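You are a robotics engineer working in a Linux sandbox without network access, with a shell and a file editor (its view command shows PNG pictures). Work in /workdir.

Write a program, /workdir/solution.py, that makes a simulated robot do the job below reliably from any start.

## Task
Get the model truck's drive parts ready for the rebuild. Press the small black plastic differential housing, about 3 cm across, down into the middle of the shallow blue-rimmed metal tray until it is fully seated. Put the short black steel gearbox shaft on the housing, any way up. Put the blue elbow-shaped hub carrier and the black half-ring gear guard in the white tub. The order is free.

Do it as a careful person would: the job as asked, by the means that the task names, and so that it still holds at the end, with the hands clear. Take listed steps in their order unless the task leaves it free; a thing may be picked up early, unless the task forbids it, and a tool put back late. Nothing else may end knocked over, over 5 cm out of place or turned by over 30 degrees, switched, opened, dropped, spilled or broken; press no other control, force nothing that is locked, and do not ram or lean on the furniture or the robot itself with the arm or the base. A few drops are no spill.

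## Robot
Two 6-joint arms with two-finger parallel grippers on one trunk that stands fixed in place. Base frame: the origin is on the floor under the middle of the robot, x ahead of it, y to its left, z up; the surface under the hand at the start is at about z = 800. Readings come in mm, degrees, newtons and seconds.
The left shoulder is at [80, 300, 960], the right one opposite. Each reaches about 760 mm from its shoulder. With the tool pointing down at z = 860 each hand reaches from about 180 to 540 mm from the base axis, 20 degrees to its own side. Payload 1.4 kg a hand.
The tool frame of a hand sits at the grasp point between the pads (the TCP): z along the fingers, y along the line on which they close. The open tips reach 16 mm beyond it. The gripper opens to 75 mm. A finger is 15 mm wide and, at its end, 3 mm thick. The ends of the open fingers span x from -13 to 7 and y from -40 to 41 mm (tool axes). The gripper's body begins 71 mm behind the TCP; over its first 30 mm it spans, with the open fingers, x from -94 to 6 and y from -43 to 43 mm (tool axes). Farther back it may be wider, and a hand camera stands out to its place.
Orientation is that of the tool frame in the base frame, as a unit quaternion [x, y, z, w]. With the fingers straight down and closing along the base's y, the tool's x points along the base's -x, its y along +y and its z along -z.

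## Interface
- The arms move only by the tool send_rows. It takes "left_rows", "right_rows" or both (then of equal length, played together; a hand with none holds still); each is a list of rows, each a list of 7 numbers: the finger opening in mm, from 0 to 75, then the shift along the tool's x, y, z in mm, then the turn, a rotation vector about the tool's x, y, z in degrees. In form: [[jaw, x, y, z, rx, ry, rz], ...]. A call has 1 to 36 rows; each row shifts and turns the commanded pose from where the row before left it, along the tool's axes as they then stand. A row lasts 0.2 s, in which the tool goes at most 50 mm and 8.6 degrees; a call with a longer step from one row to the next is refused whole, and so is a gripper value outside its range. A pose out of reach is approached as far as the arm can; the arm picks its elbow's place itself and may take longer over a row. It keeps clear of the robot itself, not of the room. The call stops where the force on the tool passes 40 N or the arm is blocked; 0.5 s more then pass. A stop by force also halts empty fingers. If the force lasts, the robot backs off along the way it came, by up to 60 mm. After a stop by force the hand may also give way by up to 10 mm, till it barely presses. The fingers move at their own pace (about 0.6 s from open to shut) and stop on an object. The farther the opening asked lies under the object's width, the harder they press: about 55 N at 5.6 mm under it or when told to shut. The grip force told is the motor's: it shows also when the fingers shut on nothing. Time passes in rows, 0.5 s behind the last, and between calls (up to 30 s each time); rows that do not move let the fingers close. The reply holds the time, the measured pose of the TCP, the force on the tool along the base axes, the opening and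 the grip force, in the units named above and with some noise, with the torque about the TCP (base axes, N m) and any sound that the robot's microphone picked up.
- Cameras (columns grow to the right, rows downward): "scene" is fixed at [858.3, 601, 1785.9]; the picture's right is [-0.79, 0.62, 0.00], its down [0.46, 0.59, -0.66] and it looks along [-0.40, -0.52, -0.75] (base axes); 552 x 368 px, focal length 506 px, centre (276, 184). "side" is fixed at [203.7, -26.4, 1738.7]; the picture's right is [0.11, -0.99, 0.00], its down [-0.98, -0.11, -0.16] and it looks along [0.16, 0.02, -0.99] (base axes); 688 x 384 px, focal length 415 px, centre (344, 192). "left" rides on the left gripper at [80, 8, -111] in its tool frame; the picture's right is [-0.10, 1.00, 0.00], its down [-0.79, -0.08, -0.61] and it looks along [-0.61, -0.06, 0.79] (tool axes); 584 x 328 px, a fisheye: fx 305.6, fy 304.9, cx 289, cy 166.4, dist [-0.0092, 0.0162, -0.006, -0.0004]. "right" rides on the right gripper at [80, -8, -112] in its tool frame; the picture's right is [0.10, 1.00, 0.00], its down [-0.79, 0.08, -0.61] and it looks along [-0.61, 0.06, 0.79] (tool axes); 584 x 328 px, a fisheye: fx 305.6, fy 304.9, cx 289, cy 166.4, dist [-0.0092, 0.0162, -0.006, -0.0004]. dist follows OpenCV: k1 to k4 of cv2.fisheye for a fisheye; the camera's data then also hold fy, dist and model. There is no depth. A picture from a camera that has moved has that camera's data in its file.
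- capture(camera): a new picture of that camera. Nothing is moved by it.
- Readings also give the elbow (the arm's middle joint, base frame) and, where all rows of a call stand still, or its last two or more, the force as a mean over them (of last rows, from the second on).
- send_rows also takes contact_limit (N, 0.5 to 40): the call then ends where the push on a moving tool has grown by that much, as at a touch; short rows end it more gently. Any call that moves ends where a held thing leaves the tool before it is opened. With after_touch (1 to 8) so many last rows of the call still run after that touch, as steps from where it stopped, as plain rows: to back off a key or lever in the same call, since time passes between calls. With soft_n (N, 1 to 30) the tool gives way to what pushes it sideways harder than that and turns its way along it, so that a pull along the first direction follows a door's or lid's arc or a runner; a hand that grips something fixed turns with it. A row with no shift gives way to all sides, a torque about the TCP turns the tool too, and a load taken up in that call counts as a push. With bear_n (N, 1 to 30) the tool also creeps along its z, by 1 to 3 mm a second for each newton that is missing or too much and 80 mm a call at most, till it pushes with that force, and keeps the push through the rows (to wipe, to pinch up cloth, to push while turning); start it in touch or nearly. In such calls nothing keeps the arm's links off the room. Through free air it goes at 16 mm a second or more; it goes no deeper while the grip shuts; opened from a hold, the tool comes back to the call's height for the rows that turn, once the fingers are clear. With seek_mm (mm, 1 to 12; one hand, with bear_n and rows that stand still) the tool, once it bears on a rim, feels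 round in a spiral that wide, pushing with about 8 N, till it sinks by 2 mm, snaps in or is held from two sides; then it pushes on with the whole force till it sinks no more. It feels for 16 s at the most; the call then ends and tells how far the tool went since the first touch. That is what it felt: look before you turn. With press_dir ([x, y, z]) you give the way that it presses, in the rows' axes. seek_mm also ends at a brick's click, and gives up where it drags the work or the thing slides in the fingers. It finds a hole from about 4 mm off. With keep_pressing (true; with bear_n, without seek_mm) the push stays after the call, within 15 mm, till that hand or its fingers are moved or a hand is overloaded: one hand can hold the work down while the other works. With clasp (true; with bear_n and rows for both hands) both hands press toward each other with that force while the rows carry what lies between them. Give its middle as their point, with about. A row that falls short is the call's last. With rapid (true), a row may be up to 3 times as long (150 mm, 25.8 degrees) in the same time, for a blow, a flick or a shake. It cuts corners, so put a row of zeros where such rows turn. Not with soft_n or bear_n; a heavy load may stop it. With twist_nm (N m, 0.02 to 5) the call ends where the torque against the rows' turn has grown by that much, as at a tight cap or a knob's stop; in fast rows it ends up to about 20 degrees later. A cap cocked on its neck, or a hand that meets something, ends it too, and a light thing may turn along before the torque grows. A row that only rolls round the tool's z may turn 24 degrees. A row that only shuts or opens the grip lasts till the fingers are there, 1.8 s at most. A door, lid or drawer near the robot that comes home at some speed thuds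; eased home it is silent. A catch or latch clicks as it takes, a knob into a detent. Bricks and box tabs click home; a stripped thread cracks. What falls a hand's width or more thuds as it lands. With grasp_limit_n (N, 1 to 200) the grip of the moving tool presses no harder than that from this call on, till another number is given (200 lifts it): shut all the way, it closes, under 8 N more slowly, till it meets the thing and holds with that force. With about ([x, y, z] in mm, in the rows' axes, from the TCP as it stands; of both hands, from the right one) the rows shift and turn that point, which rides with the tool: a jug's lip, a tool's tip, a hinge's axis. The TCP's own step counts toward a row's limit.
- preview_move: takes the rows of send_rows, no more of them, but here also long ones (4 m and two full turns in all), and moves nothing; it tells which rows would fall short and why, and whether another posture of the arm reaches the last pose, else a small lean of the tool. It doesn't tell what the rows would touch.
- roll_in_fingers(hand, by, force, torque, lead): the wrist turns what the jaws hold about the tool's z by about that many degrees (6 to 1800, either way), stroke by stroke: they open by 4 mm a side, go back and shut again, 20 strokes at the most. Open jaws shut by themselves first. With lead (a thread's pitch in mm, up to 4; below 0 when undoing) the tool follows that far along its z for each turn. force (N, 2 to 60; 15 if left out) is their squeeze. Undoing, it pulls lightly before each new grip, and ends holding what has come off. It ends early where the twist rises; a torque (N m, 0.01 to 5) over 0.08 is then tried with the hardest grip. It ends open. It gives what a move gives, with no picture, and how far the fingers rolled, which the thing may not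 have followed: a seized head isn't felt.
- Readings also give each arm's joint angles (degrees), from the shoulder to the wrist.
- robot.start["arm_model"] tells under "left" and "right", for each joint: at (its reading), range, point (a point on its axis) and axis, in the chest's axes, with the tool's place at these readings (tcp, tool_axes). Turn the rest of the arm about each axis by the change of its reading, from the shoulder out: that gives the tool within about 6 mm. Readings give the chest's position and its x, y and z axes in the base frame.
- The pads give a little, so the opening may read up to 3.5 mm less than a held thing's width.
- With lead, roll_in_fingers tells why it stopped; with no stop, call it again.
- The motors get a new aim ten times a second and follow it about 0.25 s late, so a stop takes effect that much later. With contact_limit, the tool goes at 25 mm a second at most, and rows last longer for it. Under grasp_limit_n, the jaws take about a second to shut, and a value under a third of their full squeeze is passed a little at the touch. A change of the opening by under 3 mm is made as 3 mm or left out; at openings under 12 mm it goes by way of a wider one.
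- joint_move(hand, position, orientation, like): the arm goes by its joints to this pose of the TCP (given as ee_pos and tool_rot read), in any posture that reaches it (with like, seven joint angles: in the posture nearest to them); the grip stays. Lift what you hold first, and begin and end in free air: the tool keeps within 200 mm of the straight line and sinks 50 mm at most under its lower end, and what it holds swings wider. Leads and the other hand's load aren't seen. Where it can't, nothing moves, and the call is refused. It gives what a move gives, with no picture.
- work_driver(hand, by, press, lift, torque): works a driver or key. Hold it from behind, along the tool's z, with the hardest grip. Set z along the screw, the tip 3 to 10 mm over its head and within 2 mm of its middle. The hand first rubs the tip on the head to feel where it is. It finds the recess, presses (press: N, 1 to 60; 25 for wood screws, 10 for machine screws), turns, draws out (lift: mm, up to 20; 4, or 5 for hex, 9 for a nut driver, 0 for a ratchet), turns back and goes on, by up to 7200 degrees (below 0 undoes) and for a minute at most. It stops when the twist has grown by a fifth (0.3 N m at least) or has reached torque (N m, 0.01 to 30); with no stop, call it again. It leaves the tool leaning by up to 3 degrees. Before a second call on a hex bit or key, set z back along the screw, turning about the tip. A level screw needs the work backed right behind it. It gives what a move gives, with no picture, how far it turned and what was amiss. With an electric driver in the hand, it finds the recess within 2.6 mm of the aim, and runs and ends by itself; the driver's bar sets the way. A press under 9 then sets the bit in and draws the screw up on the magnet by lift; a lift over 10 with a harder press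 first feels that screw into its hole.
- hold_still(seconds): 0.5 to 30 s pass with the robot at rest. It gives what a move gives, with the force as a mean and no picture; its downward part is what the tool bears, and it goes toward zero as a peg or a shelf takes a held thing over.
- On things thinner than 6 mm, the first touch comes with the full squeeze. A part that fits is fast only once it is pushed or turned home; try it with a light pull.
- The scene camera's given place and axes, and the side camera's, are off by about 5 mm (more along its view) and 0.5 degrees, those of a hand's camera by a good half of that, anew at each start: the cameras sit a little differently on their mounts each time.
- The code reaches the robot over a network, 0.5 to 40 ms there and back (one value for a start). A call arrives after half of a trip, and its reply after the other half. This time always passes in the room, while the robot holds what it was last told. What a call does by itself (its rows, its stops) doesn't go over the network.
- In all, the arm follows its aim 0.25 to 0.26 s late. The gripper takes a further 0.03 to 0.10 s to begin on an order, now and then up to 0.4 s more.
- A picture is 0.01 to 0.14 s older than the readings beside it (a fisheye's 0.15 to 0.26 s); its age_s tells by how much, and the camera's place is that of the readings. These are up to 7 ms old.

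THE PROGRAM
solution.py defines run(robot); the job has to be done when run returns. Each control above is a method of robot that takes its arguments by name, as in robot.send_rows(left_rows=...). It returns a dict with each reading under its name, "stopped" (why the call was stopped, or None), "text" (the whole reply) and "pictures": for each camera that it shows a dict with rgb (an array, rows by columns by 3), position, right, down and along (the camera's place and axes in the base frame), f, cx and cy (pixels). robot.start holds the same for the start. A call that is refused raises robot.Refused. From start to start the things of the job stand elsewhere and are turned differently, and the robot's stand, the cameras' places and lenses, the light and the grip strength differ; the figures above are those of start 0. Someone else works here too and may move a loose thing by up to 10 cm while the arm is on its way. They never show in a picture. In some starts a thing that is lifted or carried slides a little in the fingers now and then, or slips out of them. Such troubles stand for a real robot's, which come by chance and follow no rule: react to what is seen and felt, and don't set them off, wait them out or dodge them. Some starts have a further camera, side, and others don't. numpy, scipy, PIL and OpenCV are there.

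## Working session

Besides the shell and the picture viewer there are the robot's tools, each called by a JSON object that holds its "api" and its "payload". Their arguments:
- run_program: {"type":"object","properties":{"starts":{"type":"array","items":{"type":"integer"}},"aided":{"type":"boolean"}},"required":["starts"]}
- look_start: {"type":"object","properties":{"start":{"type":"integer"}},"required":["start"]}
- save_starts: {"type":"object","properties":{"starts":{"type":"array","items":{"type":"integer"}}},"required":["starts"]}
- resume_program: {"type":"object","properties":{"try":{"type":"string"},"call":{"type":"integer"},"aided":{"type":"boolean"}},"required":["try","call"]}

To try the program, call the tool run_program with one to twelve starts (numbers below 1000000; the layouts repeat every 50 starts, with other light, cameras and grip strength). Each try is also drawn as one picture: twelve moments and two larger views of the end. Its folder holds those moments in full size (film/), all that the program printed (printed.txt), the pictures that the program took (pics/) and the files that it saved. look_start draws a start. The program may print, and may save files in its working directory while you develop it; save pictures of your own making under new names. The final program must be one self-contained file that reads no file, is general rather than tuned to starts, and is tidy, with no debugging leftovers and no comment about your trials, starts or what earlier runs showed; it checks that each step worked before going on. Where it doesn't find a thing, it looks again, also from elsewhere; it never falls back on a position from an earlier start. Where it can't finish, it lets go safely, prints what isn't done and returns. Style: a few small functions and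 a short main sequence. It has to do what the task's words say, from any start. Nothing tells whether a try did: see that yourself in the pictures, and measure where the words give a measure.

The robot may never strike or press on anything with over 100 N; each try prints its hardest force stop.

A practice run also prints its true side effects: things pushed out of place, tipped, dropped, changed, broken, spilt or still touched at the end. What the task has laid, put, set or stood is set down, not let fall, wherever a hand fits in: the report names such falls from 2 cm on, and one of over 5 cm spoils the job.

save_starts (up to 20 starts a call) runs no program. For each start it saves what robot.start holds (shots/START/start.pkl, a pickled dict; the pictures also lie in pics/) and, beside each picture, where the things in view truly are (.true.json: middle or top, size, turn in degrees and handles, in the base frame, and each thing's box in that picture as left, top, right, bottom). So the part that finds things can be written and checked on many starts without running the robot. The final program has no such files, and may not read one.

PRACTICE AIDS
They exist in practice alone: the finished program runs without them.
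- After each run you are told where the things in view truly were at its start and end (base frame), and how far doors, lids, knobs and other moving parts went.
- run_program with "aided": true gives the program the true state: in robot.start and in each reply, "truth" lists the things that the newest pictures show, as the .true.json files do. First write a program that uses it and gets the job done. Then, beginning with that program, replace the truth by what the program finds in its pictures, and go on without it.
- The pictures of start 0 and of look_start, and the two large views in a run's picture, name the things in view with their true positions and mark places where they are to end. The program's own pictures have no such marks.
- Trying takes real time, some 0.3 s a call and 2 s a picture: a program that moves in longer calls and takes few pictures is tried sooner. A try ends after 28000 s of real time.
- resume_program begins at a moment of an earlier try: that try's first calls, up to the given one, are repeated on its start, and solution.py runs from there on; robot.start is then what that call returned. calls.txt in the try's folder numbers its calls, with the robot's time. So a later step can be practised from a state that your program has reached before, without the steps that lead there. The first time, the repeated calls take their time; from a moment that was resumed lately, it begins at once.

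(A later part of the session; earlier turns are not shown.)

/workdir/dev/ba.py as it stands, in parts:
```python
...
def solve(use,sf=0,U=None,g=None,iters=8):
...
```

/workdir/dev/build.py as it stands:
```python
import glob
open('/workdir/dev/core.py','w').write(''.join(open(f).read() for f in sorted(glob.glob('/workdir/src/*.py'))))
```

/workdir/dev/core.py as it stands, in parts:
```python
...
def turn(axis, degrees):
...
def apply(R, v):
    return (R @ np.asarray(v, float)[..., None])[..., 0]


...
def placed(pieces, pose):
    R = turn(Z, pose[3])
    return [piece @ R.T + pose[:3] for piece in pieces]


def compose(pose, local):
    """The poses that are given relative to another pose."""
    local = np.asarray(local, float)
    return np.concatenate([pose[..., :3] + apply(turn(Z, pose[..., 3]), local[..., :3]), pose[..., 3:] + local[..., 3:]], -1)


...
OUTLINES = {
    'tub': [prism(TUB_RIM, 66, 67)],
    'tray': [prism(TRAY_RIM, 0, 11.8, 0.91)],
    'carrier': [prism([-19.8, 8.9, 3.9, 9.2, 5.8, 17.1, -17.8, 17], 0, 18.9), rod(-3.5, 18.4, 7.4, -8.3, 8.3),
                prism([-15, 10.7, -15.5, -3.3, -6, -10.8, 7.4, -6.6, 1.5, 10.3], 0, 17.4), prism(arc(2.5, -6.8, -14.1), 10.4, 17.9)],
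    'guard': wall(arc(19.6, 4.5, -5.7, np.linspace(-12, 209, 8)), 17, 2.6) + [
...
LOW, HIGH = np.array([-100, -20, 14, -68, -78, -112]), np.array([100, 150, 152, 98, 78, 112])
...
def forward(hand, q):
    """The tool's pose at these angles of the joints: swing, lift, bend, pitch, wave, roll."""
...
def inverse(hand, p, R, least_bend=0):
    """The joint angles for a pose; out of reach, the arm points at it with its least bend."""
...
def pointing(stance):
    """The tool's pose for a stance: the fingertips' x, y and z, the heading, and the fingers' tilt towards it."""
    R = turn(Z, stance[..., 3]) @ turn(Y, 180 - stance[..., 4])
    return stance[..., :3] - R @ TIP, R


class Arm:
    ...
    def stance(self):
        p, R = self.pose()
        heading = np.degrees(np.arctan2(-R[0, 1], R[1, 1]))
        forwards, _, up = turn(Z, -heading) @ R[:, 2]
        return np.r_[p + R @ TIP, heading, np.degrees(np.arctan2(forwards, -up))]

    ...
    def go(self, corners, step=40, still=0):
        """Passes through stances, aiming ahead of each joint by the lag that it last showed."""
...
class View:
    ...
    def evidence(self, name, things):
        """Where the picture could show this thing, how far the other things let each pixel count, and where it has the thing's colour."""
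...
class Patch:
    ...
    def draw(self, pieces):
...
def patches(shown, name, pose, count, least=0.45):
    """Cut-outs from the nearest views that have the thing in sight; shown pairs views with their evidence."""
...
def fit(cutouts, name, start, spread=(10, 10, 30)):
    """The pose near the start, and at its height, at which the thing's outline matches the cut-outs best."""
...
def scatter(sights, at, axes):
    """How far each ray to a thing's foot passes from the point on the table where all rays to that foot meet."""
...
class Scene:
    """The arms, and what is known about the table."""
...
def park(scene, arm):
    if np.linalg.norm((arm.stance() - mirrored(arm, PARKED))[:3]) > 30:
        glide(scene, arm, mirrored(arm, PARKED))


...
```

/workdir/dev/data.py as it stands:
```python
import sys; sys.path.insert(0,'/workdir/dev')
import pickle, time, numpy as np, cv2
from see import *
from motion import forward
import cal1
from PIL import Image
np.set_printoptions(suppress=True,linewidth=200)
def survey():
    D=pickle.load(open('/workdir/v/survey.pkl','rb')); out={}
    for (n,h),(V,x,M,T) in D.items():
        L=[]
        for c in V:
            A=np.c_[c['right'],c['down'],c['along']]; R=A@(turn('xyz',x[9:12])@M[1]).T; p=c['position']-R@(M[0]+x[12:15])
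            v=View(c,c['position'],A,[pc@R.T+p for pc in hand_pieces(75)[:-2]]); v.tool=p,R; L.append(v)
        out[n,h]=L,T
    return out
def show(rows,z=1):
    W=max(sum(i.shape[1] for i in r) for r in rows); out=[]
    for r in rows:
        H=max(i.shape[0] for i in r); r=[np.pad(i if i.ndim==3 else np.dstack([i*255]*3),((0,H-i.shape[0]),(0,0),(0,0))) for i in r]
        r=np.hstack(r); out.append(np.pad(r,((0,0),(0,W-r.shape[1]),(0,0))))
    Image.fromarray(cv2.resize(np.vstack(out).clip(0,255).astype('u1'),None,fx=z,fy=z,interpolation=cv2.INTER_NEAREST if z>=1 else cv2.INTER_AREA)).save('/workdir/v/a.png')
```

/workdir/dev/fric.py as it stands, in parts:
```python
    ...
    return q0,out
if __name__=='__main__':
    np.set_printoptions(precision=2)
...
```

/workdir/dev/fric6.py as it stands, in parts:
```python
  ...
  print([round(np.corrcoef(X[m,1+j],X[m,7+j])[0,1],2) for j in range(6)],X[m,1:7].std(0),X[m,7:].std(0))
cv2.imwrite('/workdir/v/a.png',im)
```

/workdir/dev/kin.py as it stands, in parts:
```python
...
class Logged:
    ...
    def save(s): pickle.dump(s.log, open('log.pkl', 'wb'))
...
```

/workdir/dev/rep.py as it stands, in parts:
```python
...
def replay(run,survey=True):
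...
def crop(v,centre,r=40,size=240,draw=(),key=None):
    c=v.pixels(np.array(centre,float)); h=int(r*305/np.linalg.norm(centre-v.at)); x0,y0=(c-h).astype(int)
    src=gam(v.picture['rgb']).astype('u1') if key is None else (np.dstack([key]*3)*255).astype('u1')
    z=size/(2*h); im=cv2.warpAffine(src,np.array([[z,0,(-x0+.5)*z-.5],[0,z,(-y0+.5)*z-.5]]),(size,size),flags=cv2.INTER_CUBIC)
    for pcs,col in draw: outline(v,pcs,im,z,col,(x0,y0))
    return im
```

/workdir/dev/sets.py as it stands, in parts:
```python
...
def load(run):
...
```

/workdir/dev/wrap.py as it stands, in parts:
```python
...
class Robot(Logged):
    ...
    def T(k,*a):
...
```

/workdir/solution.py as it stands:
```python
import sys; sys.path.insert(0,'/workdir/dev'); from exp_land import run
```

```bash
cd /workdir && for s in 4 8; do echo "== $s"; awk '/released housing/{f=1} f' runs/030_start$s/trace.txt | sed -E 's/^c[0-9]+ p[0-9]+ +//; s/ +/ /g' | cut -c1-110; done; cat dev/rep.py
```

```text
== 4
released housing rel [ -0.3 0.9 2. 103. ] tilt 0.0
refit tray s 0.12 err [-1.5 3.3 0. 0.1] tilt 0
refit housing s 0.36 err [-4.3 2.2 0. 6. ] tilt 0
PLAN shaft 12.8 left [ -8. 0. 5. 180. 8.8] 40 housing [ 4. -0.5 12.5 180. ]
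refit shaft s 0.12 err [-0.7 1.8 0. 0.5] tilt 0
refit shaft s 0.26 err [-0.1 2. 0. 0. ] tilt 0
refit shaft s 0.28 err [0.7 1.3 0. 1.1] tilt 0
refit shaft s 0.29 err [0.4 1.1 0. 0.4] tilt 0
land [-0.2 -3. 3.4]
land [1.7 0.6 0.9]
gripped 8.5 [2.6 0.9] [ 1.2 -1.8 0. 0.6] tilt 0
lifted 8.5 [ 0.1 -1.5 -1.6 0.3] tilt 1
refit tray s 1.00 err [-1.5 3.3 0. 0.1] tilt 0
refit tray s 0.12 err [-0. 2.8 0. 0.3] tilt 0
refit tray s 0.13 err [-0.6 2.8 0. -0.1] tilt 0
refit tray s 0.13 err [-1.1 2.8 0. -0.2] tilt 0
land [-0.1 -0.3 -0.2]
placed 8.5 [-1. -2.7 0.7 0.3] tilt 1
released shaft rel [ -3. -1.1 9. 179. ] tilt 4.0
refit tray s 0.12 err [-1.1 3.2 0. 0.1] tilt 0
The carrier is in its place.
The guard is in its place.
The housing is in its place.
The shaft is in its place.
calls 176 pics 60 t 354.2 real 485
== 8
released housing rel [ 1.4 1.8 2. -94. ] tilt 0.0
refit tray s 0.12 err [-2.1 -1.1 0. 0.1] tilt 0
refit housing s 0.39 err [-3.4 -1.5 0. 2.8] tilt 0
PLAN shaft 16.7 right [-8. 0. 5. 0. 8.8] 20 None [360. 0. 800. 75.]
refit shaft s 0.13 err [-2.6 0.1 0. 0. ] tilt 0
refit shaft s 0.14 err [-2.8 -0.2 0. 0.3] tilt 0
refit shaft s 0.13 err [-3. -0.7 0. -0.4] tilt 0
refit shaft s 0.14 err [-2.8 -0.9 0. -0.9] tilt 0
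land [ 0.6 1.7 -0.4]
gripped 8.6 [ 0.4 -0.5] [2.8 0.4 0. 0.8] tilt 0
lifted 8.5 [ 2.3 -0. -0.5 0.3] tilt 1
land [-1. 0.3 2.6]
placed 8.5 [ 1.2 -1. -1.6 0.8] tilt 1
released shaft rel [-189.5 -117.3 -2. 106. ] tilt 0.0
PLAN shaft 12.9 left [ -8. 0. 5. 180. 8.8] 34 housing [ 4. -0.5 12.5 180. ]
refit shaft s 0.14 err [-1.7 -2.5 0. -0.2] tilt 0
refit shaft s 0.20 err [-2.1 -3.3 0. -0.1] tilt 0
refit shaft s 0.21 err [-2.6 -4.7 0. 0.4] tilt 0
refit shaft s 0.27 err [-2.6 -4.7 0. 0.3] tilt 0
land [ 0.3 -0.2 3.1]
land [ 0.1 -0.2 2.8]
land [ 3.6 -1.8 3.1]
land [ 3.3 -1.9 3.8]
gripped 8.6 [1. 3.2] [-5.2 2.1 0. 0.2] tilt 1
lifted 9.0 [-4.9 0.7 -1.1 0.4] tilt 1
refit tray s 0.12 err [-2.2 -0.9 0. 1.8] tilt 0
refit tray s 0.13 err [-2.6 -0.9 0. 1.5] tilt 0
refit tray s 0.13 err [-2.4 -1.1 0. 0.9] tilt 0
refit tray s 0.15 err [-2.6 -1.2 0. 0.8] tilt 0
land [ 1.3 -0.3 -0.3]
placed 9.0 [-4.2 1.8 4.8 0.4] tilt 2
released shaft rel [ -3. -1.4 9. -176. ] tilt 3.0
refit tray s 0.11 err [-1.6 -1.5 0. 0.2] tilt 0
The carrier is in its place.
The guard is in its place.
The housing is in its place.
The shaft is in its place.
calls 218 pics 69 t 439.3 real 574
"""replay a wrap log offline: views (with calibration as in the run), truth at each picture"""
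import sys; sys.path.insert(0,'/workdir/dev')
import build, core, pickle, time
from core import *
from wrap import truth
from data import show
np.set_printoptions(suppress=True,linewidth=220,precision=1)
core.TRACE=lambda *a:None
class R: Refused=KeyError
def replay(run,survey=True):
    L=pickle.load(open(f'/workdir/runs/{run}/log.pkl','rb')); r=R(); r.start=L[0][2]; arms={h:Arm(r,h) for h in SIDE}; V=[]; T=truth(r.start); notes=[]
    cal=[k['errors'] for n,k,_ in L if n=='note' and k['kind']=='cal']
    if cal:
        for a,e in zip(arms.values(),cal[-1]): a.correct(e)
    for n,k,rep in L:
        if n=='send_rows':
            for h,a in arms.items():
                if h+'_rows' in k: a.read(rep)
        if n=='capture' and k['camera'] in SIDE:
            h=k['camera']; T={**T,**truth(rep)}; v=View(arms[h],rep['pictures'][h]); v.T=T; v.stance=arms[h].stance(); v.tool=arms[h].pose(); v.opening=arms[h].opening; V.append(v)
        if n=='note': notes.append((len(V)-1,k))
    return arms,V,notes
def gam(im,g=.65): return (255*(im/255)**g)
def outline(v,pieces,im,z=1,col=(255,0,0),off=(0,0)):
    for pc in pieces:
        cv2.polylines(im,[cv2.convexHull((((v.pixels(pc)-off)+.5)*z-.5).round().astype(np.int32))],True,col,1)
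def crop(v,centre,r=40,size=240,draw=(),key=None):
    c=v.pixels(np.array(centre,float)); h=int(r*305/np.linalg.norm(centre-v.at)); x0,y0=(c-h).astype(int)
    src=gam(v.picture['rgb']).astype('u1') if key is None else (np.dstack([key]*3)*255).astype('u1')
    z=size/(2*h); im=cv2.warpAffine(src,np.array([[z,0,(-x0+.5)*z-.5],[0,z,(-y0+.5)*z-.5]]),(size,size),flags=cv2.INTER_CUBIC)
    for pcs,col in draw: outline(v,pcs,im,z,col,(x0,y0))
    return im
```

```bash
cd /workdir && cat > dev/t_z.py <<'E'
from rep import *
import glob,os
def fit4(cut,name,start,spread=(5,5,2,15)):
    def misfit(c):
        pcs=placed(OUTLINES[name],start+c); return np.concatenate([((p.draw(pcs)-p.seen)*p.free).ravel() for p in cut]+[c/spread])
    c=np.zeros(4)
    for _ in range(14):
        J=np.array([(misfit(c+d)-misfit(c-d))/(2*d.sum()) for d in np.diag([.4,.4,.4,1.5])]); s=np.linalg.solve(J@J.T,-J@misfit(c)); c+=1.3*s
        if np.abs(s).max()<.1: break
    return start+c
if __name__=='__main__':
  for run in sys.argv[1:]:
    arms,V,N=replay(run); seq=[]; print(run)
    for (i,k),(i2,k2) in zip(N,N[1:]):
        if k['kind']!='refit': continue
        if seq and (seq[-1][0]!=i-1 or seq[-1][1]['name']!=k['name'] or V[i].hand!=V[i-1].hand): seq=[]
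        seq.append((i,k))
        if k2['kind'] in('lifted','placed') and len(seq)>=4:
            name=k['name']; seq=seq[-4:]; T=k['truth'][name][:4].copy(); T[2]=k['pose'][2]; cut=[]
            for j,_ in seq:
                v=V[j]
                if k2['kind']=='placed': v.held={k2['load'][0]:compose(v.stance[:4],k2['load'][1])}
                cut.append(patches([(v,v.evidence(name,k['things']))],name,k['pose'],1,.25))
            e=lambda p:apply(turn(Z,-V[i].stance[3]),(p-T)[:3])
            print(f"  {name:8s}{k2['load'][0]:8s}{V[i].hand[0]} t{V[i].stance[4]:3.0f} b{V[i].q[2]:4.0f} along",np.array([e(fit(c,name,k['pose'],(5,5,15)))[0] if c else np.nan for c in cut]),'run',e(k['pose'])[:2],'all3',e(fit(sum(cut,[]),name,k['pose'],(5,5,15)))[:2],'free',e(fit4(sum(cut,[]),name,k['pose'])))
E
cd dev && python t_z.py 030_start3 030_start4 030_start6 030_start7 030_start8 030_start10 027_start0 027_start1
```

```text
030_start3
  housing housing l t 20 b  91 along [0.9 0.3 0.2 0.6] run [0.3 0.6] all3 [0.5 0.5] free [-0.4  0.5  1. ]
  tray    housing l t 20 b  36 along [-0.6 -0.4  0.5  0.5] run [ 0.5 -0.3] all3 [-0.1 -0.1] free [ 0.6 -0.2 -0.9]
  shaft   shaft   r t -1 b  90 along [0.4 0.8 0.8 0.5] run [0.6 1.4] all3 [0.7 1.1] free [-0.2  1.   1.8]
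  shaft   shaft   l t 20 b  81 along [-0.4 -0.2 -0.3 -0.2] run [-0.2 -1. ] all3 [-0.3 -0.8] free [-0.1 -0.8 -0.2]
  tray    shaft   l t 21 b  41 along [-0.7 -1.1 -1.2 -1.2] run [-1.2  0.6] all3 [-1.   0.7] free [ 0.4  0.5 -1.8]
030_start4
  housing housing l t 34 b  84 along [-1.7 -1.1 -0.4 -2.1] run [-1.1 -0.8] all3 [-1.3 -0.5] free [-1.9 -0.5  0.4]
  tray    housing l t 34 b  34 along [-1.1 -1.1  1.  -1.3] run [0.  1.8] all3 [-0.6  2.2] free [ 0.1  2.1 -0.6]
  shaft   shaft   l t 39 b  76 along [-1.7 -0.6  0.1 -2. ] run [-0.4  1.1] all3 [-1.3  1.3] free [-2.7  1.4  1. ]
  tray    shaft   l t 41 b  37 along [ nan -0.1 -1.3 -0.9] run [-1.1  2.8] all3 [-0.8  2.8] free [ 0.7  2.9 -1.1]
030_start6
  housing housing l t 34 b  89 along [-1.6 -1.1 -1.3 -2.1] run [-1.6 -1.4] all3 [-1.5 -1.3] free [-1.7 -1.3  0.2]
  tray    housing l t 34 b  35 along [ 1.4  1.5 -0.1 -0.2] run [-0.3 -0.3] all3 [0.8 0.1] free [ 2.9  0.  -1.9]
  shaft   shaft   r t  0 b  83 along [-0.6  0.1  0.1  0.4] run [0.2 0.7] all3 [0.  0.9] free [-2.1  0.6  4.2]
  shaft   shaft   l t 34 b  93 along [ 0.2  1.2 -1.5  0.8] run [-0.6 -3.4] all3 [ 0.2 -3.1] free [ 0.3 -3.1 -0.1]
  tray    shaft   l t 34 b  43 along [-0.1 -1.8 -2.2 -2.4] run [-2.3 -0.6] all3 [-1.6 -0.2] free [ 0.8 -0.3 -2. ]
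030_start7
  housing housing l t 27 b  89 along [-0.3  0.2  0.4  0.2] run [ 0.3 -0. ] all3 [ 0.1 -0.1] free [-1.3  0.   1.2]
  tray    housing l t 27 b  30 along [-0.1 -0.3 -0.5  0.4] run [ 0.1 -0.7] all3 [-0.1 -0.8] free [ 0.3 -0.7 -0.4]
  shaft   shaft   r t 27 b  91 along [-0.8 -1.1 -0.8 -0.7] run [-0.8 -0.2] all3 [-0.8 -0.2] free [-0.8 -0.2 -0.1]
  tray    shaft   r t 27 b  41 along [-1.5 -1.1 -1.  -1.6] run [-1.4  1. ] all3 [-1.3  0.7] free [-0.2  1.  -1.2]
030_start8
  housing housing l t 34 b  85 along [0.7 2.1 3.  3.5] run [ 3.4 -1.9] all3 [ 2.1 -1.8] free [-1.2 -1.6  2.3]
  tray    housing l t 34 b  35 along [-1.9 -2.7 -0.5 -2.6] run [-1.4 -1.6] all3 [-1.8 -1.6] free [ 0.7 -1.7 -2. ]
  shaft   shaft   r t 20 b  53 along [-2.6 -3.1 -2.9 -2.7] run [-2.8 -1. ] all3 [-2.8 -0.7] free [-1.8 -0.6 -1. ]
  shaft   shaft   l t 34 b  87 along [2.8 5.2 5.6 5. ] run [ 5.2 -1.4] all3 [ 4.2 -1.3] free [-0.6 -1.1  3.4]
  tray    shaft   l t 35 b  29 along [-1.7 -2.2 -0.9 -2.7] run [-1.8 -2.3] all3 [-1.9 -2.1] free [ 0.6 -2.3 -2.2]
030_start10
  housing housing l t 20 b  88 along [-1.5 -1.2 -1.  -1.1] run [-1.  -1.1] all3 [-1.2 -1. ] free [-0.9 -1.1 -0.3]
  tray    housing l t 20 b  46 along [-1.5 -1.2 -1.6 -1.7] run [-1.6 -0.1] all3 [-1.5 -0.2] free [-0.2 -0.2 -1.7]
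  shaft   shaft   r t  0 b  97 along [-0.8 -0.6 -0.7 -0.7] run [-0.7 -0.5] all3 [-0.7 -0.5] free [-2.1 -0.6  2.8]
  shaft   shaft   l t 20 b  74 along [1.1 1.3 1.4 1.5] run [ 1.5 -1.4] all3 [ 1.3 -1.4] free [ 0.5 -1.4  1. ]
  tray    shaft   l t 20 b  38 along [-1.9 -2.4 -1.9 -2.4] run [-2.1  0.1] all3 [-2.1  0.1] free [-1.2  0.1 -1.4]
027_start0
  housing housing l t 20 b 103 along [0.4 0.5 0.  1.1] run [0.5 0.6] all3 [0.4 0.5] free [-0.9  0.6  1.5]
  tray    housing l t 20 b  30 along [1.1 1.5 1.7 1.1] run [ 1.4 -0.8] all3 [ 1.3 -0.9] free [ 0.8 -0.7  0.7]
  shaft   shaft   r t 10 b  41 along [-1.  -1.4 -1.3 -1.6] run [-1.4  0.8] all3 [-1.4  0.8] free [-1.8  0.8  0.6]
  shaft   shaft   l t 20 b  74 along [-0.6 -1.  -0.9 -0.8] run [-0.9 -0.7] all3 [-0.8 -0.4] free [-0.2 -0.5 -0.7]
  tray    shaft   l t 20 b  34 along [0.1 1.8 1.4 0.8] run [ 1.1 -0.8] all3 [ 0.9 -1.1] free [ 0.1 -1.   1. ]
027_start1
  housing housing l t 34 b  58 along [ 0.6 -0.4 -1.2 -1.2] run [-1.2  0.7] all3 [-0.3  0.6] free [-0.1  0.6 -0.1]
  tray    housing l t 35 b  30 along [-1.4 -4.2 -1.  -1.3] run [-1.8  0.2] all3 [-2.   0.5] free [ 0.3  0.4 -1.7]
  shaft   shaft   l t 34 b 106 along [-3.4 -0.2 -0.4 -0.5] run [-0.4 -1.1] all3 [-0.9 -1. ] free [-3.3 -0.9  1.5]
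  tray    shaft   l t 35 b  31 along [-1.2 -1.  -0.8  0.3] run [-0.2 -0.3] all3 [-0.9 -0.2] free [ 0.1 -0.1 -0.8]
```

```bash
cd /workdir && cat > dev/t_z2.py <<'E'
from t_z import *
D=[]
for run in sys.argv[1:]:
    arms,V,N=replay(run); seq=[]
    for (i,k),(i2,k2) in zip(N,N[1:]):
        if k['kind']!='refit': continue
        if seq and (seq[-1][0]!=i-1 or seq[-1][1]['name']!=k['name'] or V[i].hand!=V[i-1].hand): seq=[]
        seq.append((i,k))
        if k2['kind'] in('lifted','placed') and len(seq)>=4:
            name=k['name']; seq=seq[-4:]; T=k['truth'][name][:4].copy(); T[2]=k['pose'][2]; cut=[]
            for j,_ in seq:
                v=V[j]
                if k2['kind']=='placed': v.held={k2['load'][0]:compose(v.stance[:4],k2['load'][1])}
                cut.append(patches([(v,v.evidence(name,k['things']))],name,k['pose'],1,.25))
            D.append((name,V[i].stance,T,seq[0][1]['start'],cut))
for sz in (.01,.15,.25,.4,.8):
    E=[]
    for name,st,T,p,cut in D:
        for n in range(1,5): p=fit4(sum(cut[:n],[]),name,p,(5,5,sz,15))
        E.append(apply(turn(Z,-st[3]),(p-T)[:3]))
    E=np.array(E); print('sz',sz)
    for nm in('tray','housing','shaft'):
        m=[d[0]==nm for d in D]; print('  ',nm,'rms along %.2f'%np.sqrt((E[m,0]**2).mean()),'z',E[m,2])
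print([int(d[1][4]) for d in D if d[0]=='shaft'])
E
cd dev && python t_z2.py 030_start3 030_start4 030_start6 030_start7 030_start8 030_start10 027_start0 027_start1
```

```text
sz 0.01
   tray rms along 1.35 z [-0. -0. -0. -0. -0. -0. -0. -0. -0. -0. -0. -0.  0.  0. -0. -0.]
   housing rms along 1.14 z [ 0.  0.  0.  0.  0. -0.  0. -0.]
   shaft rms along 1.61 z [ 0. -0.  0.  0. -0. -0. -0.  0.  0.  0.  0. -0.  0.]
sz 0.15
   tray rms along 0.99 z [-0.4 -0.4 -0.3 -0.3 -0.6 -0.6 -0.2 -0.3 -0.7 -0.6 -0.4 -0.3  0.2  0.3 -0.6 -0.3]
   housing rms along 1.03 z [ 0.1  0.2  0.2  0.3  0.7 -0.1  0.2 -0.1]
   shaft rms along 1.48 z [ 0.1 -0.   0.1  0.1 -0.  -0.1 -0.1  0.5  0.2  0.1  0.  -0.1  0.2]
sz 0.25
   tray rms along 0.80 z [-0.7 -0.9 -0.5 -0.7 -1.1 -1.1 -0.3 -0.6 -1.5 -1.3 -0.9 -0.7  0.5  0.6 -1.2 -0.5]
   housing rms along 1.02 z [ 0.1  0.3  0.3  0.6  1.3 -0.2  0.5 -0.1]
   shaft rms along 1.33 z [ 0.2 -0.1  0.3  0.4 -0.  -0.1 -0.4  1.2  0.4  0.1  0.1 -0.1  0.5]
sz 0.4
   tray rms along 0.84 z [-1.  -1.4 -0.7 -0.9 -1.6 -1.4 -0.3 -0.9 -1.8 -2.  -1.3 -1.1  0.4  0.9 -1.7 -0.9]
   housing rms along 1.18 z [ 0.2  0.5  0.3  1.   2.1 -0.3  0.9 -0.3]
   shaft rms along 1.24 z [ 0.4 -0.2  0.5  0.8 -0.  -0.3 -0.7  2.4  0.9  0.3  0.3 -0.3  0.8]
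sz 0.8
   tray rms along 0.97 z [-1.  -1.8 -0.7 -1.  -1.9 -2.1 -0.3 -1.2 -2.1 -2.2 -1.6 -1.3  0.7  1.1 -1.9 -0.9]
   housing rms along 1.21 z [ 0.8  0.4  0.3  1.   2.3 -0.4  1.6 -0.3]
   shaft rms along 1.56 z [ 1.3 -0.1  1.2  2.2 -0.2 -0.4 -1.1  3.6  2.2  0.6  0.4 -0.7  1.5]
[0, 20, 38, 0, 34, 26, 19, 34, 0, 20, 10, 19, 34]
```

```bash
cd /workdir && awk '/PLAN housing/{f=1} f' runs/030_start7/trace.txt | sed -E 's/ +/ /g' | cut -c1-150 | head -24; grep -h -E 'slipped|missed|  !' runs/030_start*/trace.txt runs/027*/trace.txt | cut -c1-200
```

```text
c122 p40 PLAN housing 2.4 right [ 0. 1.5 5. 0. 14.3] 27 tray [ 0. 0. 2. 100.]
c126 p41 refit housing s 0.13 err [-2.3 1. 0. 0. ] tilt 0
c128 p42 refit housing s 0.15 err [-2.2 0.4 0. 0.2] tilt 0
c130 p43 refit housing s 0.13 err [-2.3 0.1 0. 0.2] tilt 0
c132 p44 refit housing s 0.15 err [-2.4 0.4 0. -0.1] tilt 0
c133 p44 land [-0.2 -0.3 1.4]
c134 p44 gripped 15.0 [1.6 1. ] [ 1.3 -2. 0. 2. ] tilt 2
 ! 135 stopped in row 5 (right hand): the held thing left the tool; the commanded pose is now the measured one stopped in row 5 (right hand): the held
right arm: the housing has slipped out
c142 p46 search housing 0.15 [393.8 143.2 800. 418.4] err [-1.2 0.2 0. 0.4] tilt 0
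c142 p46 PLAN housing 3.7 left [ 0. 1.5 5. 0. 14.3] 27 tray [ 0. 0. 2. 80.]
c145 p47 refit housing s 0.14 err [-0.3 -0.1 0. 0.7] tilt 0
c147 p48 refit housing s 0.14 err [ 0. -0.1 0. 0.8] tilt 0
c149 p49 refit housing s 0.13 err [0.3 0.1 0. 0.7] tilt 0
c151 p50 refit housing s 0.13 err [0.2 0.2 0. 0.9] tilt 0
c152 p50 land [-0.2 0. 1.2]
c153 p50 gripped 15.0 [-0.2 1.2] [-1.3 -0.9 0. 2.2] tilt 1
c155 p51 lifted 13.4 [-0.8 0.6 -6.4 1.9] tilt 13
c158 p52 refit tray s 0.12 err [ 0.3 -1.2 0. 0.8] tilt 0
c160 p53 refit tray s 0.12 err [ 0.2 -0.9 0. 1. ] tilt 0
c162 p54 refit tray s 0.12 err [-0.1 -0.7 0. 1.1] tilt 0
c164 p55 refit tray s 0.12 err [ 0.3 -0.6 0. 1.2] tilt 0
c165 p55 land [ 0.4 -0.5 3.2]
c166 p55 land [ 0.3 -0.6 2.9]
  ! 135 stopped in row 5 (right hand): the held thing left the tool; the commanded pose is now the measured one stopped in row 5 (right hand): the held thing left the tool; the commanded pose is now t
right arm: the housing has slipped out
  ! 86 stopped in row 5 (right hand): the held thing left the tool; the commanded pose is now the measured one stopped in row 5 (right hand): the held thing left the tool; the commanded pose is now th
right arm: the carrier has slipped out
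  ! 165 stopped in row 4 (left hand): the held thing left the tool; the commanded pose is now the measured one heard: thud, thud stopped in row 4 (left hand): the held thing left the tool; the command
left arm: the housing has slipped out
  ! 134 stopped in row 8 (right hand): the force on the tool passed its limit at 40 N (the readings are from after the stop); the commanded pose is now the measured one stops so far: 1, the hardest at
```

```bash
cd /workdir && cat > dev/shafts.py <<'E'
from rep import *
from PIL import Image
rows=[]
for run in sys.argv[1:]:
    arms,V,N=replay(run); i,k=[(i,k) for i,k in N if k['kind']=='shaft'][-1]; j=[i for i,k in N if k['kind']=='refit' and k['name']=='housing' and 'tray' in k['things'] and np.hypot(*(k['pose']-k['things']['tray'])[:2])<15][-1]
    c=k['things']['tray'][:3]+[0,0,10]
    rows.append(np.hstack([crop(V[n],c,34,200) for n in (j-1,i-1,j,i)]))
im=np.vstack(rows); h=len(rows)//2*200
Image.fromarray(np.hstack([im[:h],im[h:2*h]])).save('/workdir/v/a.png')
E
cd dev && python shafts.py 030_start3 030_start4 030_start6 030_start7 030_start8 030_start10 027_start0 027_start1
```

```text
(no output)
```

View /workdir/v/a.png

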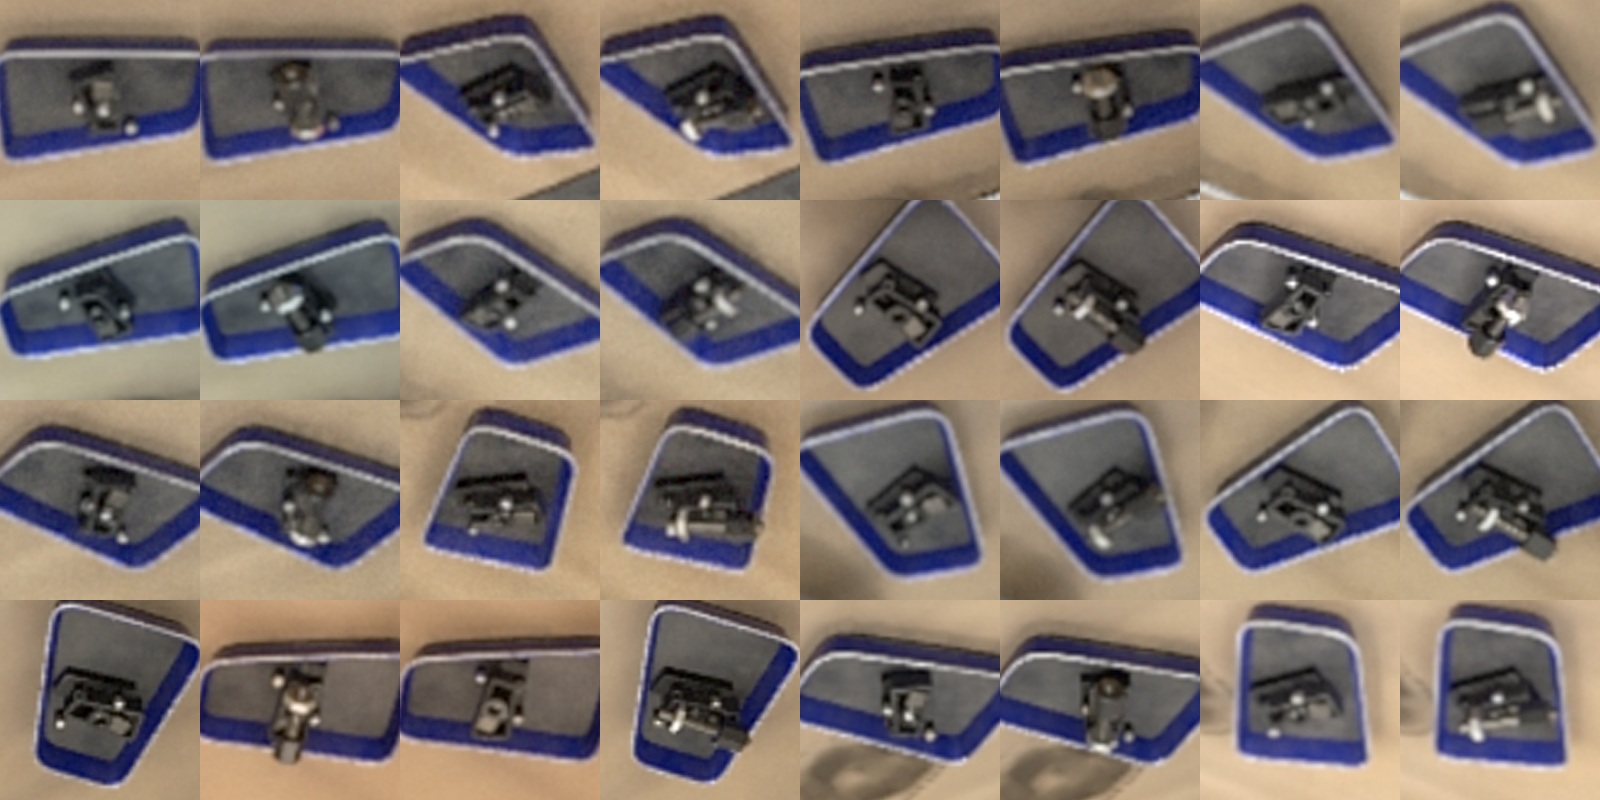

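```bash
cd /workdir && cat > dev/exp_keep.py <<'E'
import sys; sys.path.insert(0,'/workdir/dev')
import wrap as W, pickle
from core import *
def main(robot):
    sc=Scene(robot); a=sc.arms[0]; park(sc,sc.arms[1]); rng=np.random.default_rng(0); out=[]
    for jaw in (20.,47.,75.):
      a.jaw=jaw; a.go([[330,80,900,-30,0]],still=3); n=len(out)
      while len(out)<n+170:
        s=np.array([rng.uniform(185,255),rng.uniform(-150,250),rng.choice([808,808,830,850,875]),rng.uniform(-180,180),rng.choice([0,0,0,10,20])],float)
        q=inverse('left',*pointing(s))
        if np.minimum(q-LOW,HIGH-q).min()<2: continue
        p,R=forward('left',np.array([a.aim,*np.linspace(a.aim,q,9)[1:]])); back=R[:-1].transpose(0,2,1)
        rows=np.c_[np.full(len(back),jaw),apply(back,np.diff(p,axis=0)),Rotation.from_matrix(back@R[1:]).as_rotvec(degrees=True)].tolist()
        r=robot.r.preview_move(left_rows=rows); out.append((s,jaw,r['text']))
    pickle.dump(out,open('/workdir/v/keep2.pkl','wb'))
def run(robot): W.run(robot,main)
E
echo "import sys; sys.path.insert(0,'/workdir/dev'); from exp_keep import run" > solution.py
```

```text
(no output)
```

{"api": "run_program", "payload": {"starts": [16], "aided": true}}

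```text
start 16: the program ran to its end; ended at 12 s after 514 calls; force stops 0; side effects: none; picture: runs/034_start16/film.png
truly, at the start (base frame, mm): differential housing middle [308.0, 239.0, 806.0], turned 14.0 degrees; blue parts tray top [496.0, 80.0, 802.0], turned 59.0 degrees; gearbox shaft middle [426.0, 18.0, 805.0], turned -167.0 degrees; blue hub carrier middle [309.0, -32.0, 808.0], turned 5.0 degrees; screw tub middle [526.0, -45.0, 834.0], turned -99.0 degrees; gear guard middle [466.0, 179.0, 810.0], turned -147.0 degrees; swollen battery pack middle [525.0, -250.0, 815.0], turned -85.0 degrees; wire offcut middle [530.0, 315.0, 804.0], turned -90.0 degrees; wire offcut middle [570.0, 296.0, 804.0], turned -90.0 degrees; front right wheel hub middle [517.0, 459.0, 854.0], turned to 0.0 degrees (shut 0.0, open 360.0); outer pack socket middle [576.0, 358.0, 806.0], turned -16.0 degrees; black battery lead middle [593.0, 436.0, 852.0]; red battery lead middle [599.0, 434.0, 853.0]; blue parts tray middle [492.0, 80.0, 806.0], turned 79.0 degrees; open tin of tip tinner middle [645.0, -265.0, 805.0], turned -90.0 degrees; wide wedge shim middle [631.0, 393.0, 804.0], turned -90.0 degrees
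truly, at the end (base frame, mm): differential housing middle [308.0, 239.0, 806.0], turned 14.0 degrees; blue parts tray top [496.0, 80.0, 802.0], turned 59.0 degrees; gearbox shaft middle [426.0, 18.0, 805.0], turned -167.0 degrees; blue hub carrier middle [309.0, -32.0, 808.0], turned 5.0 degrees; screw tub middle [526.0, -45.0, 834.0], turned -99.0 degrees; gear guard middle [466.0, 179.0, 810.0], turned -147.0 degrees; blue parts tray middle [492.0, 80.0, 806.0], turned 79.0 degrees; swollen battery pack middle [525.0, -250.0, 815.0], turned -85.0 degrees; wire offcut middle [530.0, 315.0, 804.0], turned -90.0 degrees; wire offcut middle [570.0, 296.0, 804.0], turned -90.0 degrees; nut driver middle [650.0, 80.0, 815.0], turned 86.0 degrees; hex key middle [635.0, -110.0, 802.0], turned -80.0 degrees; outer pack socket middle [576.0, 358.0, 806.0], turned -16.0 degrees; battery pack middle [715.0, 130.0, 812.0], turned -89.0 degrees; open tin of tip tinner middle [645.0, -265.0, 805.0], turned -90.0 degrees; front right wheel hub middle [517.0, 459.0, 854.0], turned to 0.0 degrees (shut 0.0, open 360.0)
truly, parts that move: front right wheel hub turns from 0 (shut) to 360 (open) degrees: 0 at the start, 0 to 0 on the way, 0 at the end; steering wheel turns from -35 (shut) to 35 (open) degrees: -0 at the start, -0 to -0 on the way, -0 at the end
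```

```bash
cd /workdir/dev && cat ../runs/034*/trace.txt; cat > keep2.py <<'E'
from rep import *
import re
from scipy.optimize import differential_evolution as de
D=pickle.load(open('/workdir/v/keep2.pkl','rb'))+[(s,30.,t) for s,t in pickle.load(open('/workdir/v/keep.pkl','rb'))]
S=np.array([d[0] for d in D]); J=np.array([d[1] for d in D]); ok=np.array(['every row' in d[2] for d in D]); p,Rm=pointing(S)
print(ok.mean(),[d[2] for d in D if 'every' not in d[2]][:2])
def marg(v):
    xf,top,k,bx,bz,cx,cr,cz=v; m=[]
    for sg in(1,-1):
        for pt in ([2,0,14],[bx,0,bz]):
            c=p+apply(Rm,pt+np.outer(J*k*sg,[0,1,0])); m.append(np.maximum(c[:,0]-xf,c[:,2]-top))
        c=p+apply(Rm,[cx,sg*cr,cz]); m.append(np.maximum(c[:,0]-xf,c[:,2]-top))
    return np.min(m,0)
def loss(v): return np.log1p(np.exp(np.clip(-marg(v)*(2*ok-1),-30,30))).sum()
r=de(loss,[(180,220),(820,880),(0,.7),(-70,0),(-60,10),(70,130),(0,30),(-140,-80)],seed=1,maxiter=150,tol=1e-3); print(r.x.round(2).tolist(),r.fun); m=marg(r.x); bad=(m>0)!=ok; print(bad.sum(),m[bad])
E
python keep2.py
```

```text
calls 4 pics 0 t 10.5 real 48
0.8098901098901099 ["left hand would fall short: row 7, 8 (row 7: the arm would meet the robot's body; short by 6.0 mm and 1.0 degrees; no clear posture reaches the last pose from here; it does with the tool turned by [-27.0, 7.0, -10.0] degrees about the base axes)", "left hand would fall short: row 7, 8 (row 7: the arm would meet the robot's body; short by 24.0 mm and 3.0 degrees; no clear posture reaches the last pose from here; it does with the tool turned by [11.0, 9.0, 4.0] degrees about the base axes)"]
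[182.83, 874.93, 0.39, -36.79, -33.43, 127.76, 29.39, -140.0] 638.6038406369478
81 [44.4 -0.9 14.9 -0.  -2.8 -0.8 -0.9 -0.9 -2.3  1.5 -0.9  1.9 -6.6  1.5 -5.1 -0.7 -7.5 -0.9 -8.3 13.8 -0.9 -0.9 -1.1 -0.9  1.8 -4.7 15.6 -1.6 -2.4 -0.9  7.3 -0.5 -0.9 -1.3  3.5 -0.9 52.4 -0.7 -4.1  5.9 -0.9 -0.9 -0.1
 -0.1 41.8 -0.1  1.8 -0.1  1.3  1.8  4.5 13.5 -0.1 44.2  5.1  4.1  4.2  1.8  4.3 65.3 44.6  4.1 44.1 44.2  4.3  4.1 44.6 -0.1 44.2 44.2 10.8  8.1  4.2  4.2 -0.1  4.1 21.8  4.2  1.5 41.8  7.3]
```

```bash
cd /workdir/dev && cat > keep3.py <<'E'
from rep import *
import re
from scipy.optimize import differential_evolution as de
import matplotlib; matplotlib.use('Agg'); import matplotlib.pyplot as plt
D=pickle.load(open('/workdir/v/keep2.pkl','rb'))
S=np.array([d[0] for d in D]); J=np.array([d[1] for d in D]); ok=np.array(['every row' in d[2] for d in D])
f,ax=plt.subplots(2,3,figsize=(14,7))
for c,j in enumerate((20,47,75)):
    for r,zs in enumerate(((808,830),(850,875))):
        m=(J==j)&np.isin(S[:,2],zs); a=ax[r,c]; a.scatter(S[m,3],S[m,0],c=np.where(ok[m],'g','r'),s=15+4*S[m,4]); a.set_title(f'jaw {j} z {zs}')
plt.tight_layout(); plt.savefig('/workdir/v/a.png',dpi=80)
E
python keep3.py 2>&1 | tail -2
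```

```text
    ^^^^^^^^^^^^^^^^^
ModuleNotFoundError: No module named 'matplotlib'
```

View /workdir/v/a.png

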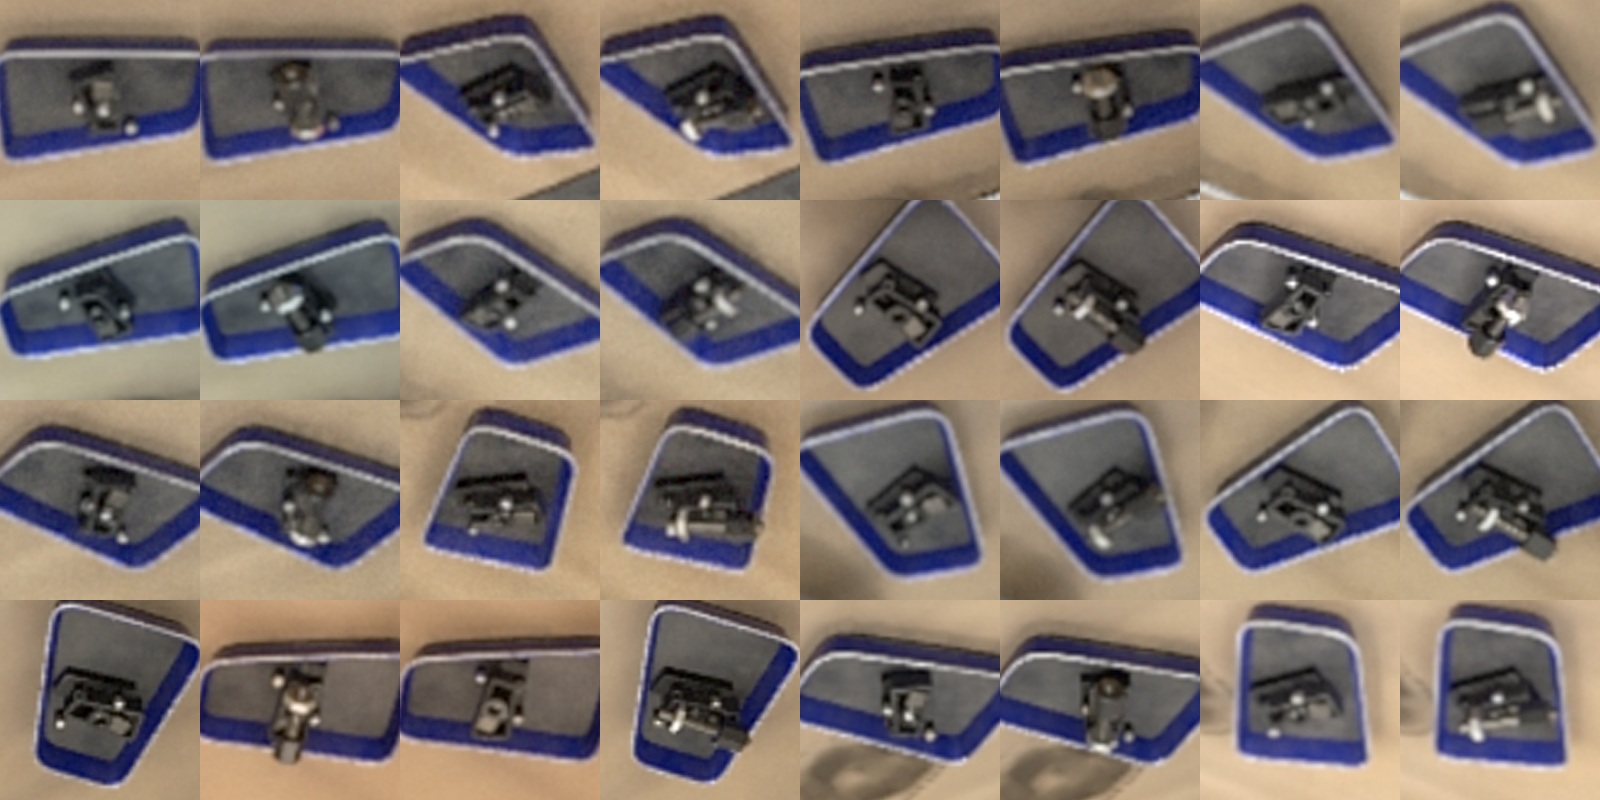

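```bash
cd /workdir/dev && cat > keep3.py <<'E'
from rep import *
import re
D=pickle.load(open('/workdir/v/keep2.pkl','rb'))
S=np.array([d[0] for d in D]); J=np.array([d[1] for d in D]); ok=np.array(['every row' in d[2] for d in D])
for j in (20,47,75):
  for zs in ((808,830),):
    print('jaw',j,zs)
    for x in range(185,240,5):
        row=[' ']*60
        for s,o in zip(S[(J==j)&np.isin(S[:,2],zs)],ok[(J==j)&np.isin(S[:,2],zs)]):
            if x<=s[0]<x+5: row[int((s[3]+180)/6)]=('.' if s[4]==0 else ',') if o else str(int(s[4]/10))
        print(x,''.join(row))
print('high fails',[tuple(s.round().astype(int).tolist()) for s in S[~ok&(S[:,2]>840)]][:25])
E
python keep3.py
```

```text
jaw 20 (808, 830)
185          2         . , .              ,                     
190            0  .,      . .  , .      .                       
195                             2                               
200              ,  .    ,                                      
205 0   .      ,. ,,          ,,,       .                       
210      ..              .         ,     .    .                 
215            .       , , . .             .                    
220     .   , ,         ,      ,.     . .                       
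225 .      , .        .    .                                    
230        .  ,    ,    , ,    ,     ..    ..                   
235           .   .    . ,   ,    ,                             
jaw 47 (808, 830)
185     1 0 0 0    0    1    . 0           0                    
190         0     0 1 .  2          ,        .                  
195   2 1  0     0         2     ,   .         0                
200   0    00     20  . .        .                              
205     .00    0     . ,   2 ,                                  
210       .               2                                     
215   0                          .  ,  .. .                     
220  0 0                           .  ,                         
225       , .  ,   .   ,      .    .         .                  
230          , .  ,        ,     .         .                    
235   .                .              .,                        
jaw 75 (808, 830)
185      0  2 1      00       0         1                       
190                  0 0 00   .  .        0                     
195        0      0   0  0  .      .     0 1                    
200           2                       .       0                 
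205                 0         ,    .      ,                     
210   0,    00  0      .1       , ...   . ,                     
215  .0             1    . ,  .,       .,.                      
220   0  ,   ,    .           .             .                   
225 .    0            .          .        .                     
230     ,.            ,   .    .,  ,   .  .                     
235       .  0    .       ,      2.                             
high fails [(228, 248, 850, -14, 20), (189, -61, 850, -126, 0), (195, 190, 850, -111, 0), (186, 24, 850, -147, 20), (189, -133, 850, -117, 0), (192, -26, 850, -126, 0), (191, 231, 850, -67, 0)]
```

```bash
cd /workdir/dev && cat > keep2.py <<'E'
from rep import *
D=pickle.load(open('/workdir/v/keep2.pkl','rb'))+[(s,75.,t) for s,t in pickle.load(open('/workdir/v/keep.pkl','rb'))]
S=np.array([d[0] for d in D]); J=np.array([d[1] for d in D]); ok=np.array(['every row' in d[2] for d in D]); p,Rm=pointing(S)
def marg(xf,top,xt,e=0):
    m=[]
    for sg in(1,-1):
        for pt in ([4,0,14],[-41,0,-32]):
            c=p+apply(Rm,pt+np.outer((J/2+e)*sg,[0,1,0])); m.append(np.maximum(c[:,0]-xf,c[:,2]-top))
        c=p+apply(Rm,[105,sg*20,-100]); m.append(np.minimum(np.maximum(c[:,0]-xf,c[:,2]-top),c[:,0]-xt))
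    return np.min(m,0)
for a in [(186,850,0),(186,850,60),(186,850,90),(186,855,75),(188,855,75,3),(184,855,75,5),(190,855,75,5)]:
    m=marg(*a); print(a,'missed',(~ok&(m>0)).sum(),np.sort(m[~ok&(m>0)])[::-1][:12],'over',(ok&(m<0)).sum())
m=marg(184,855,75,5); print([(*s.round().astype(int).tolist(),int(j)) for s,j in zip(S[~ok&(m>3)],J[~ok&(m>3)])])
E
python keep2.py
```

```text
(186, 850, 0) missed 42 [69.  68.8 68.8 55.1 55.  50.7 47.1 38.9 38.6 29.  29.  29. ] over 48
(186, 850, 60) missed 32 [68.8 53.5 50.7 39.8 32.7 29.  29.  28.8 28.8 27.5 23.3 21.5] over 69
(186, 850, 90) missed 27 [68.8 32.1 29.  29.  28.8 23.5  9.8  6.9  3.9  3.   3.   3. ] over 105
(186, 855, 75) missed 18 [63.8 45.7 38.5 24.8 24.  24.  23.8 17.7 17.  12.5  8.3  7.6] over 93
(188, 855, 75, 3) missed 16 [63.8 45.7 38.5 24.8 24.  24.  23.8 17.7 17.  12.5  8.3  6.5] over 110
(184, 855, 75, 5) missed 17 [63.8 45.7 38.5 24.8 24.  24.  23.8 17.7 17.  12.5  8.3  6.5] over 97
(190, 855, 75, 5) missed 14 [63.8 45.7 38.5 24.8 24.  24.  23.8 17.7 17.  12.5  8.3  6.5] over 121
[(228, 248, 850, -14, 20, 20), (196, -32, 808, -163, 20, 47), (208, 223, 830, -40, 20, 47), (210, 206, 830, -42, 20, 47), (235, 245, 830, -2, 20, 75), (231, 199, 880, -9, 40, 75), (183, 299, 880, 97, 0, 75), (154, 234, 880, 69, 10, 75), (250, 272, 880, -12, 20, 75), (143, 199, 920, 65, 0, 75), (140, 245, 880, -131, 0, 75), (137, 298, 920, 74, 10, 75), (158, 250, 920, -111, 10, 75), (187, 309, 880, 111, 10, 75), (146, 305, 880, -67, 0, 75), (274, 323, 880, -2, 40, 75)]
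```

```bash
cd /workdir/dev && cat >> keep2.py <<'E'
print()
def marg2(xf,top,R0):
    m=[]
    for sg in(1,-1):
        for pt,o in (([4,0,14],J/2+2),([-41,0,-32],J/2+2),([105,0,-100],0*J+20)):
            c=p+apply(Rm,pt+np.outer(o*sg,[0,1,0])); m+=[np.maximum(c[:,0]-xf,c[:,2]-top),np.hypot(c[:,0]-60,c[:,1]-300)-R0]
    return np.min(m,0)
for a in [(186,855,60),(186,855,80),(186,855,100),(186,855,110),(186,855,120)]:
    m=marg2(*a); print(a,'missed',(~ok&(m>0)).sum(),np.sort(m[~ok&(m>0)])[::-1][:12],'over',(ok&(m<0)).sum())
m=marg2(186,855,100); print([(*s.round().astype(int).tolist(),int(j)) for s,j in zip(S[~ok&(m>3)],J[~ok&(m>3)])])
E
python keep2.py | tail -6
```

```text
(186, 855, 60) missed 12 [63.3 24.  22.3 19.4 12.2 10.8  5.5  3.8  3.3  3.2  2.6  1.5] over 66
(186, 855, 80) missed 5 [63.3  4.4  3.3  2.3  1.5] over 81
(186, 855, 100) missed 3 [63.3  3.3  1.5] over 113
(186, 855, 110) missed 3 [63.3  3.3  1.5] over 128
(186, 855, 120) missed 3 [63.3  3.3  1.5] over 147
[(196, -32, 808, -163, 20, 47), (137, -15, 920, -11, 40, 75)]
```

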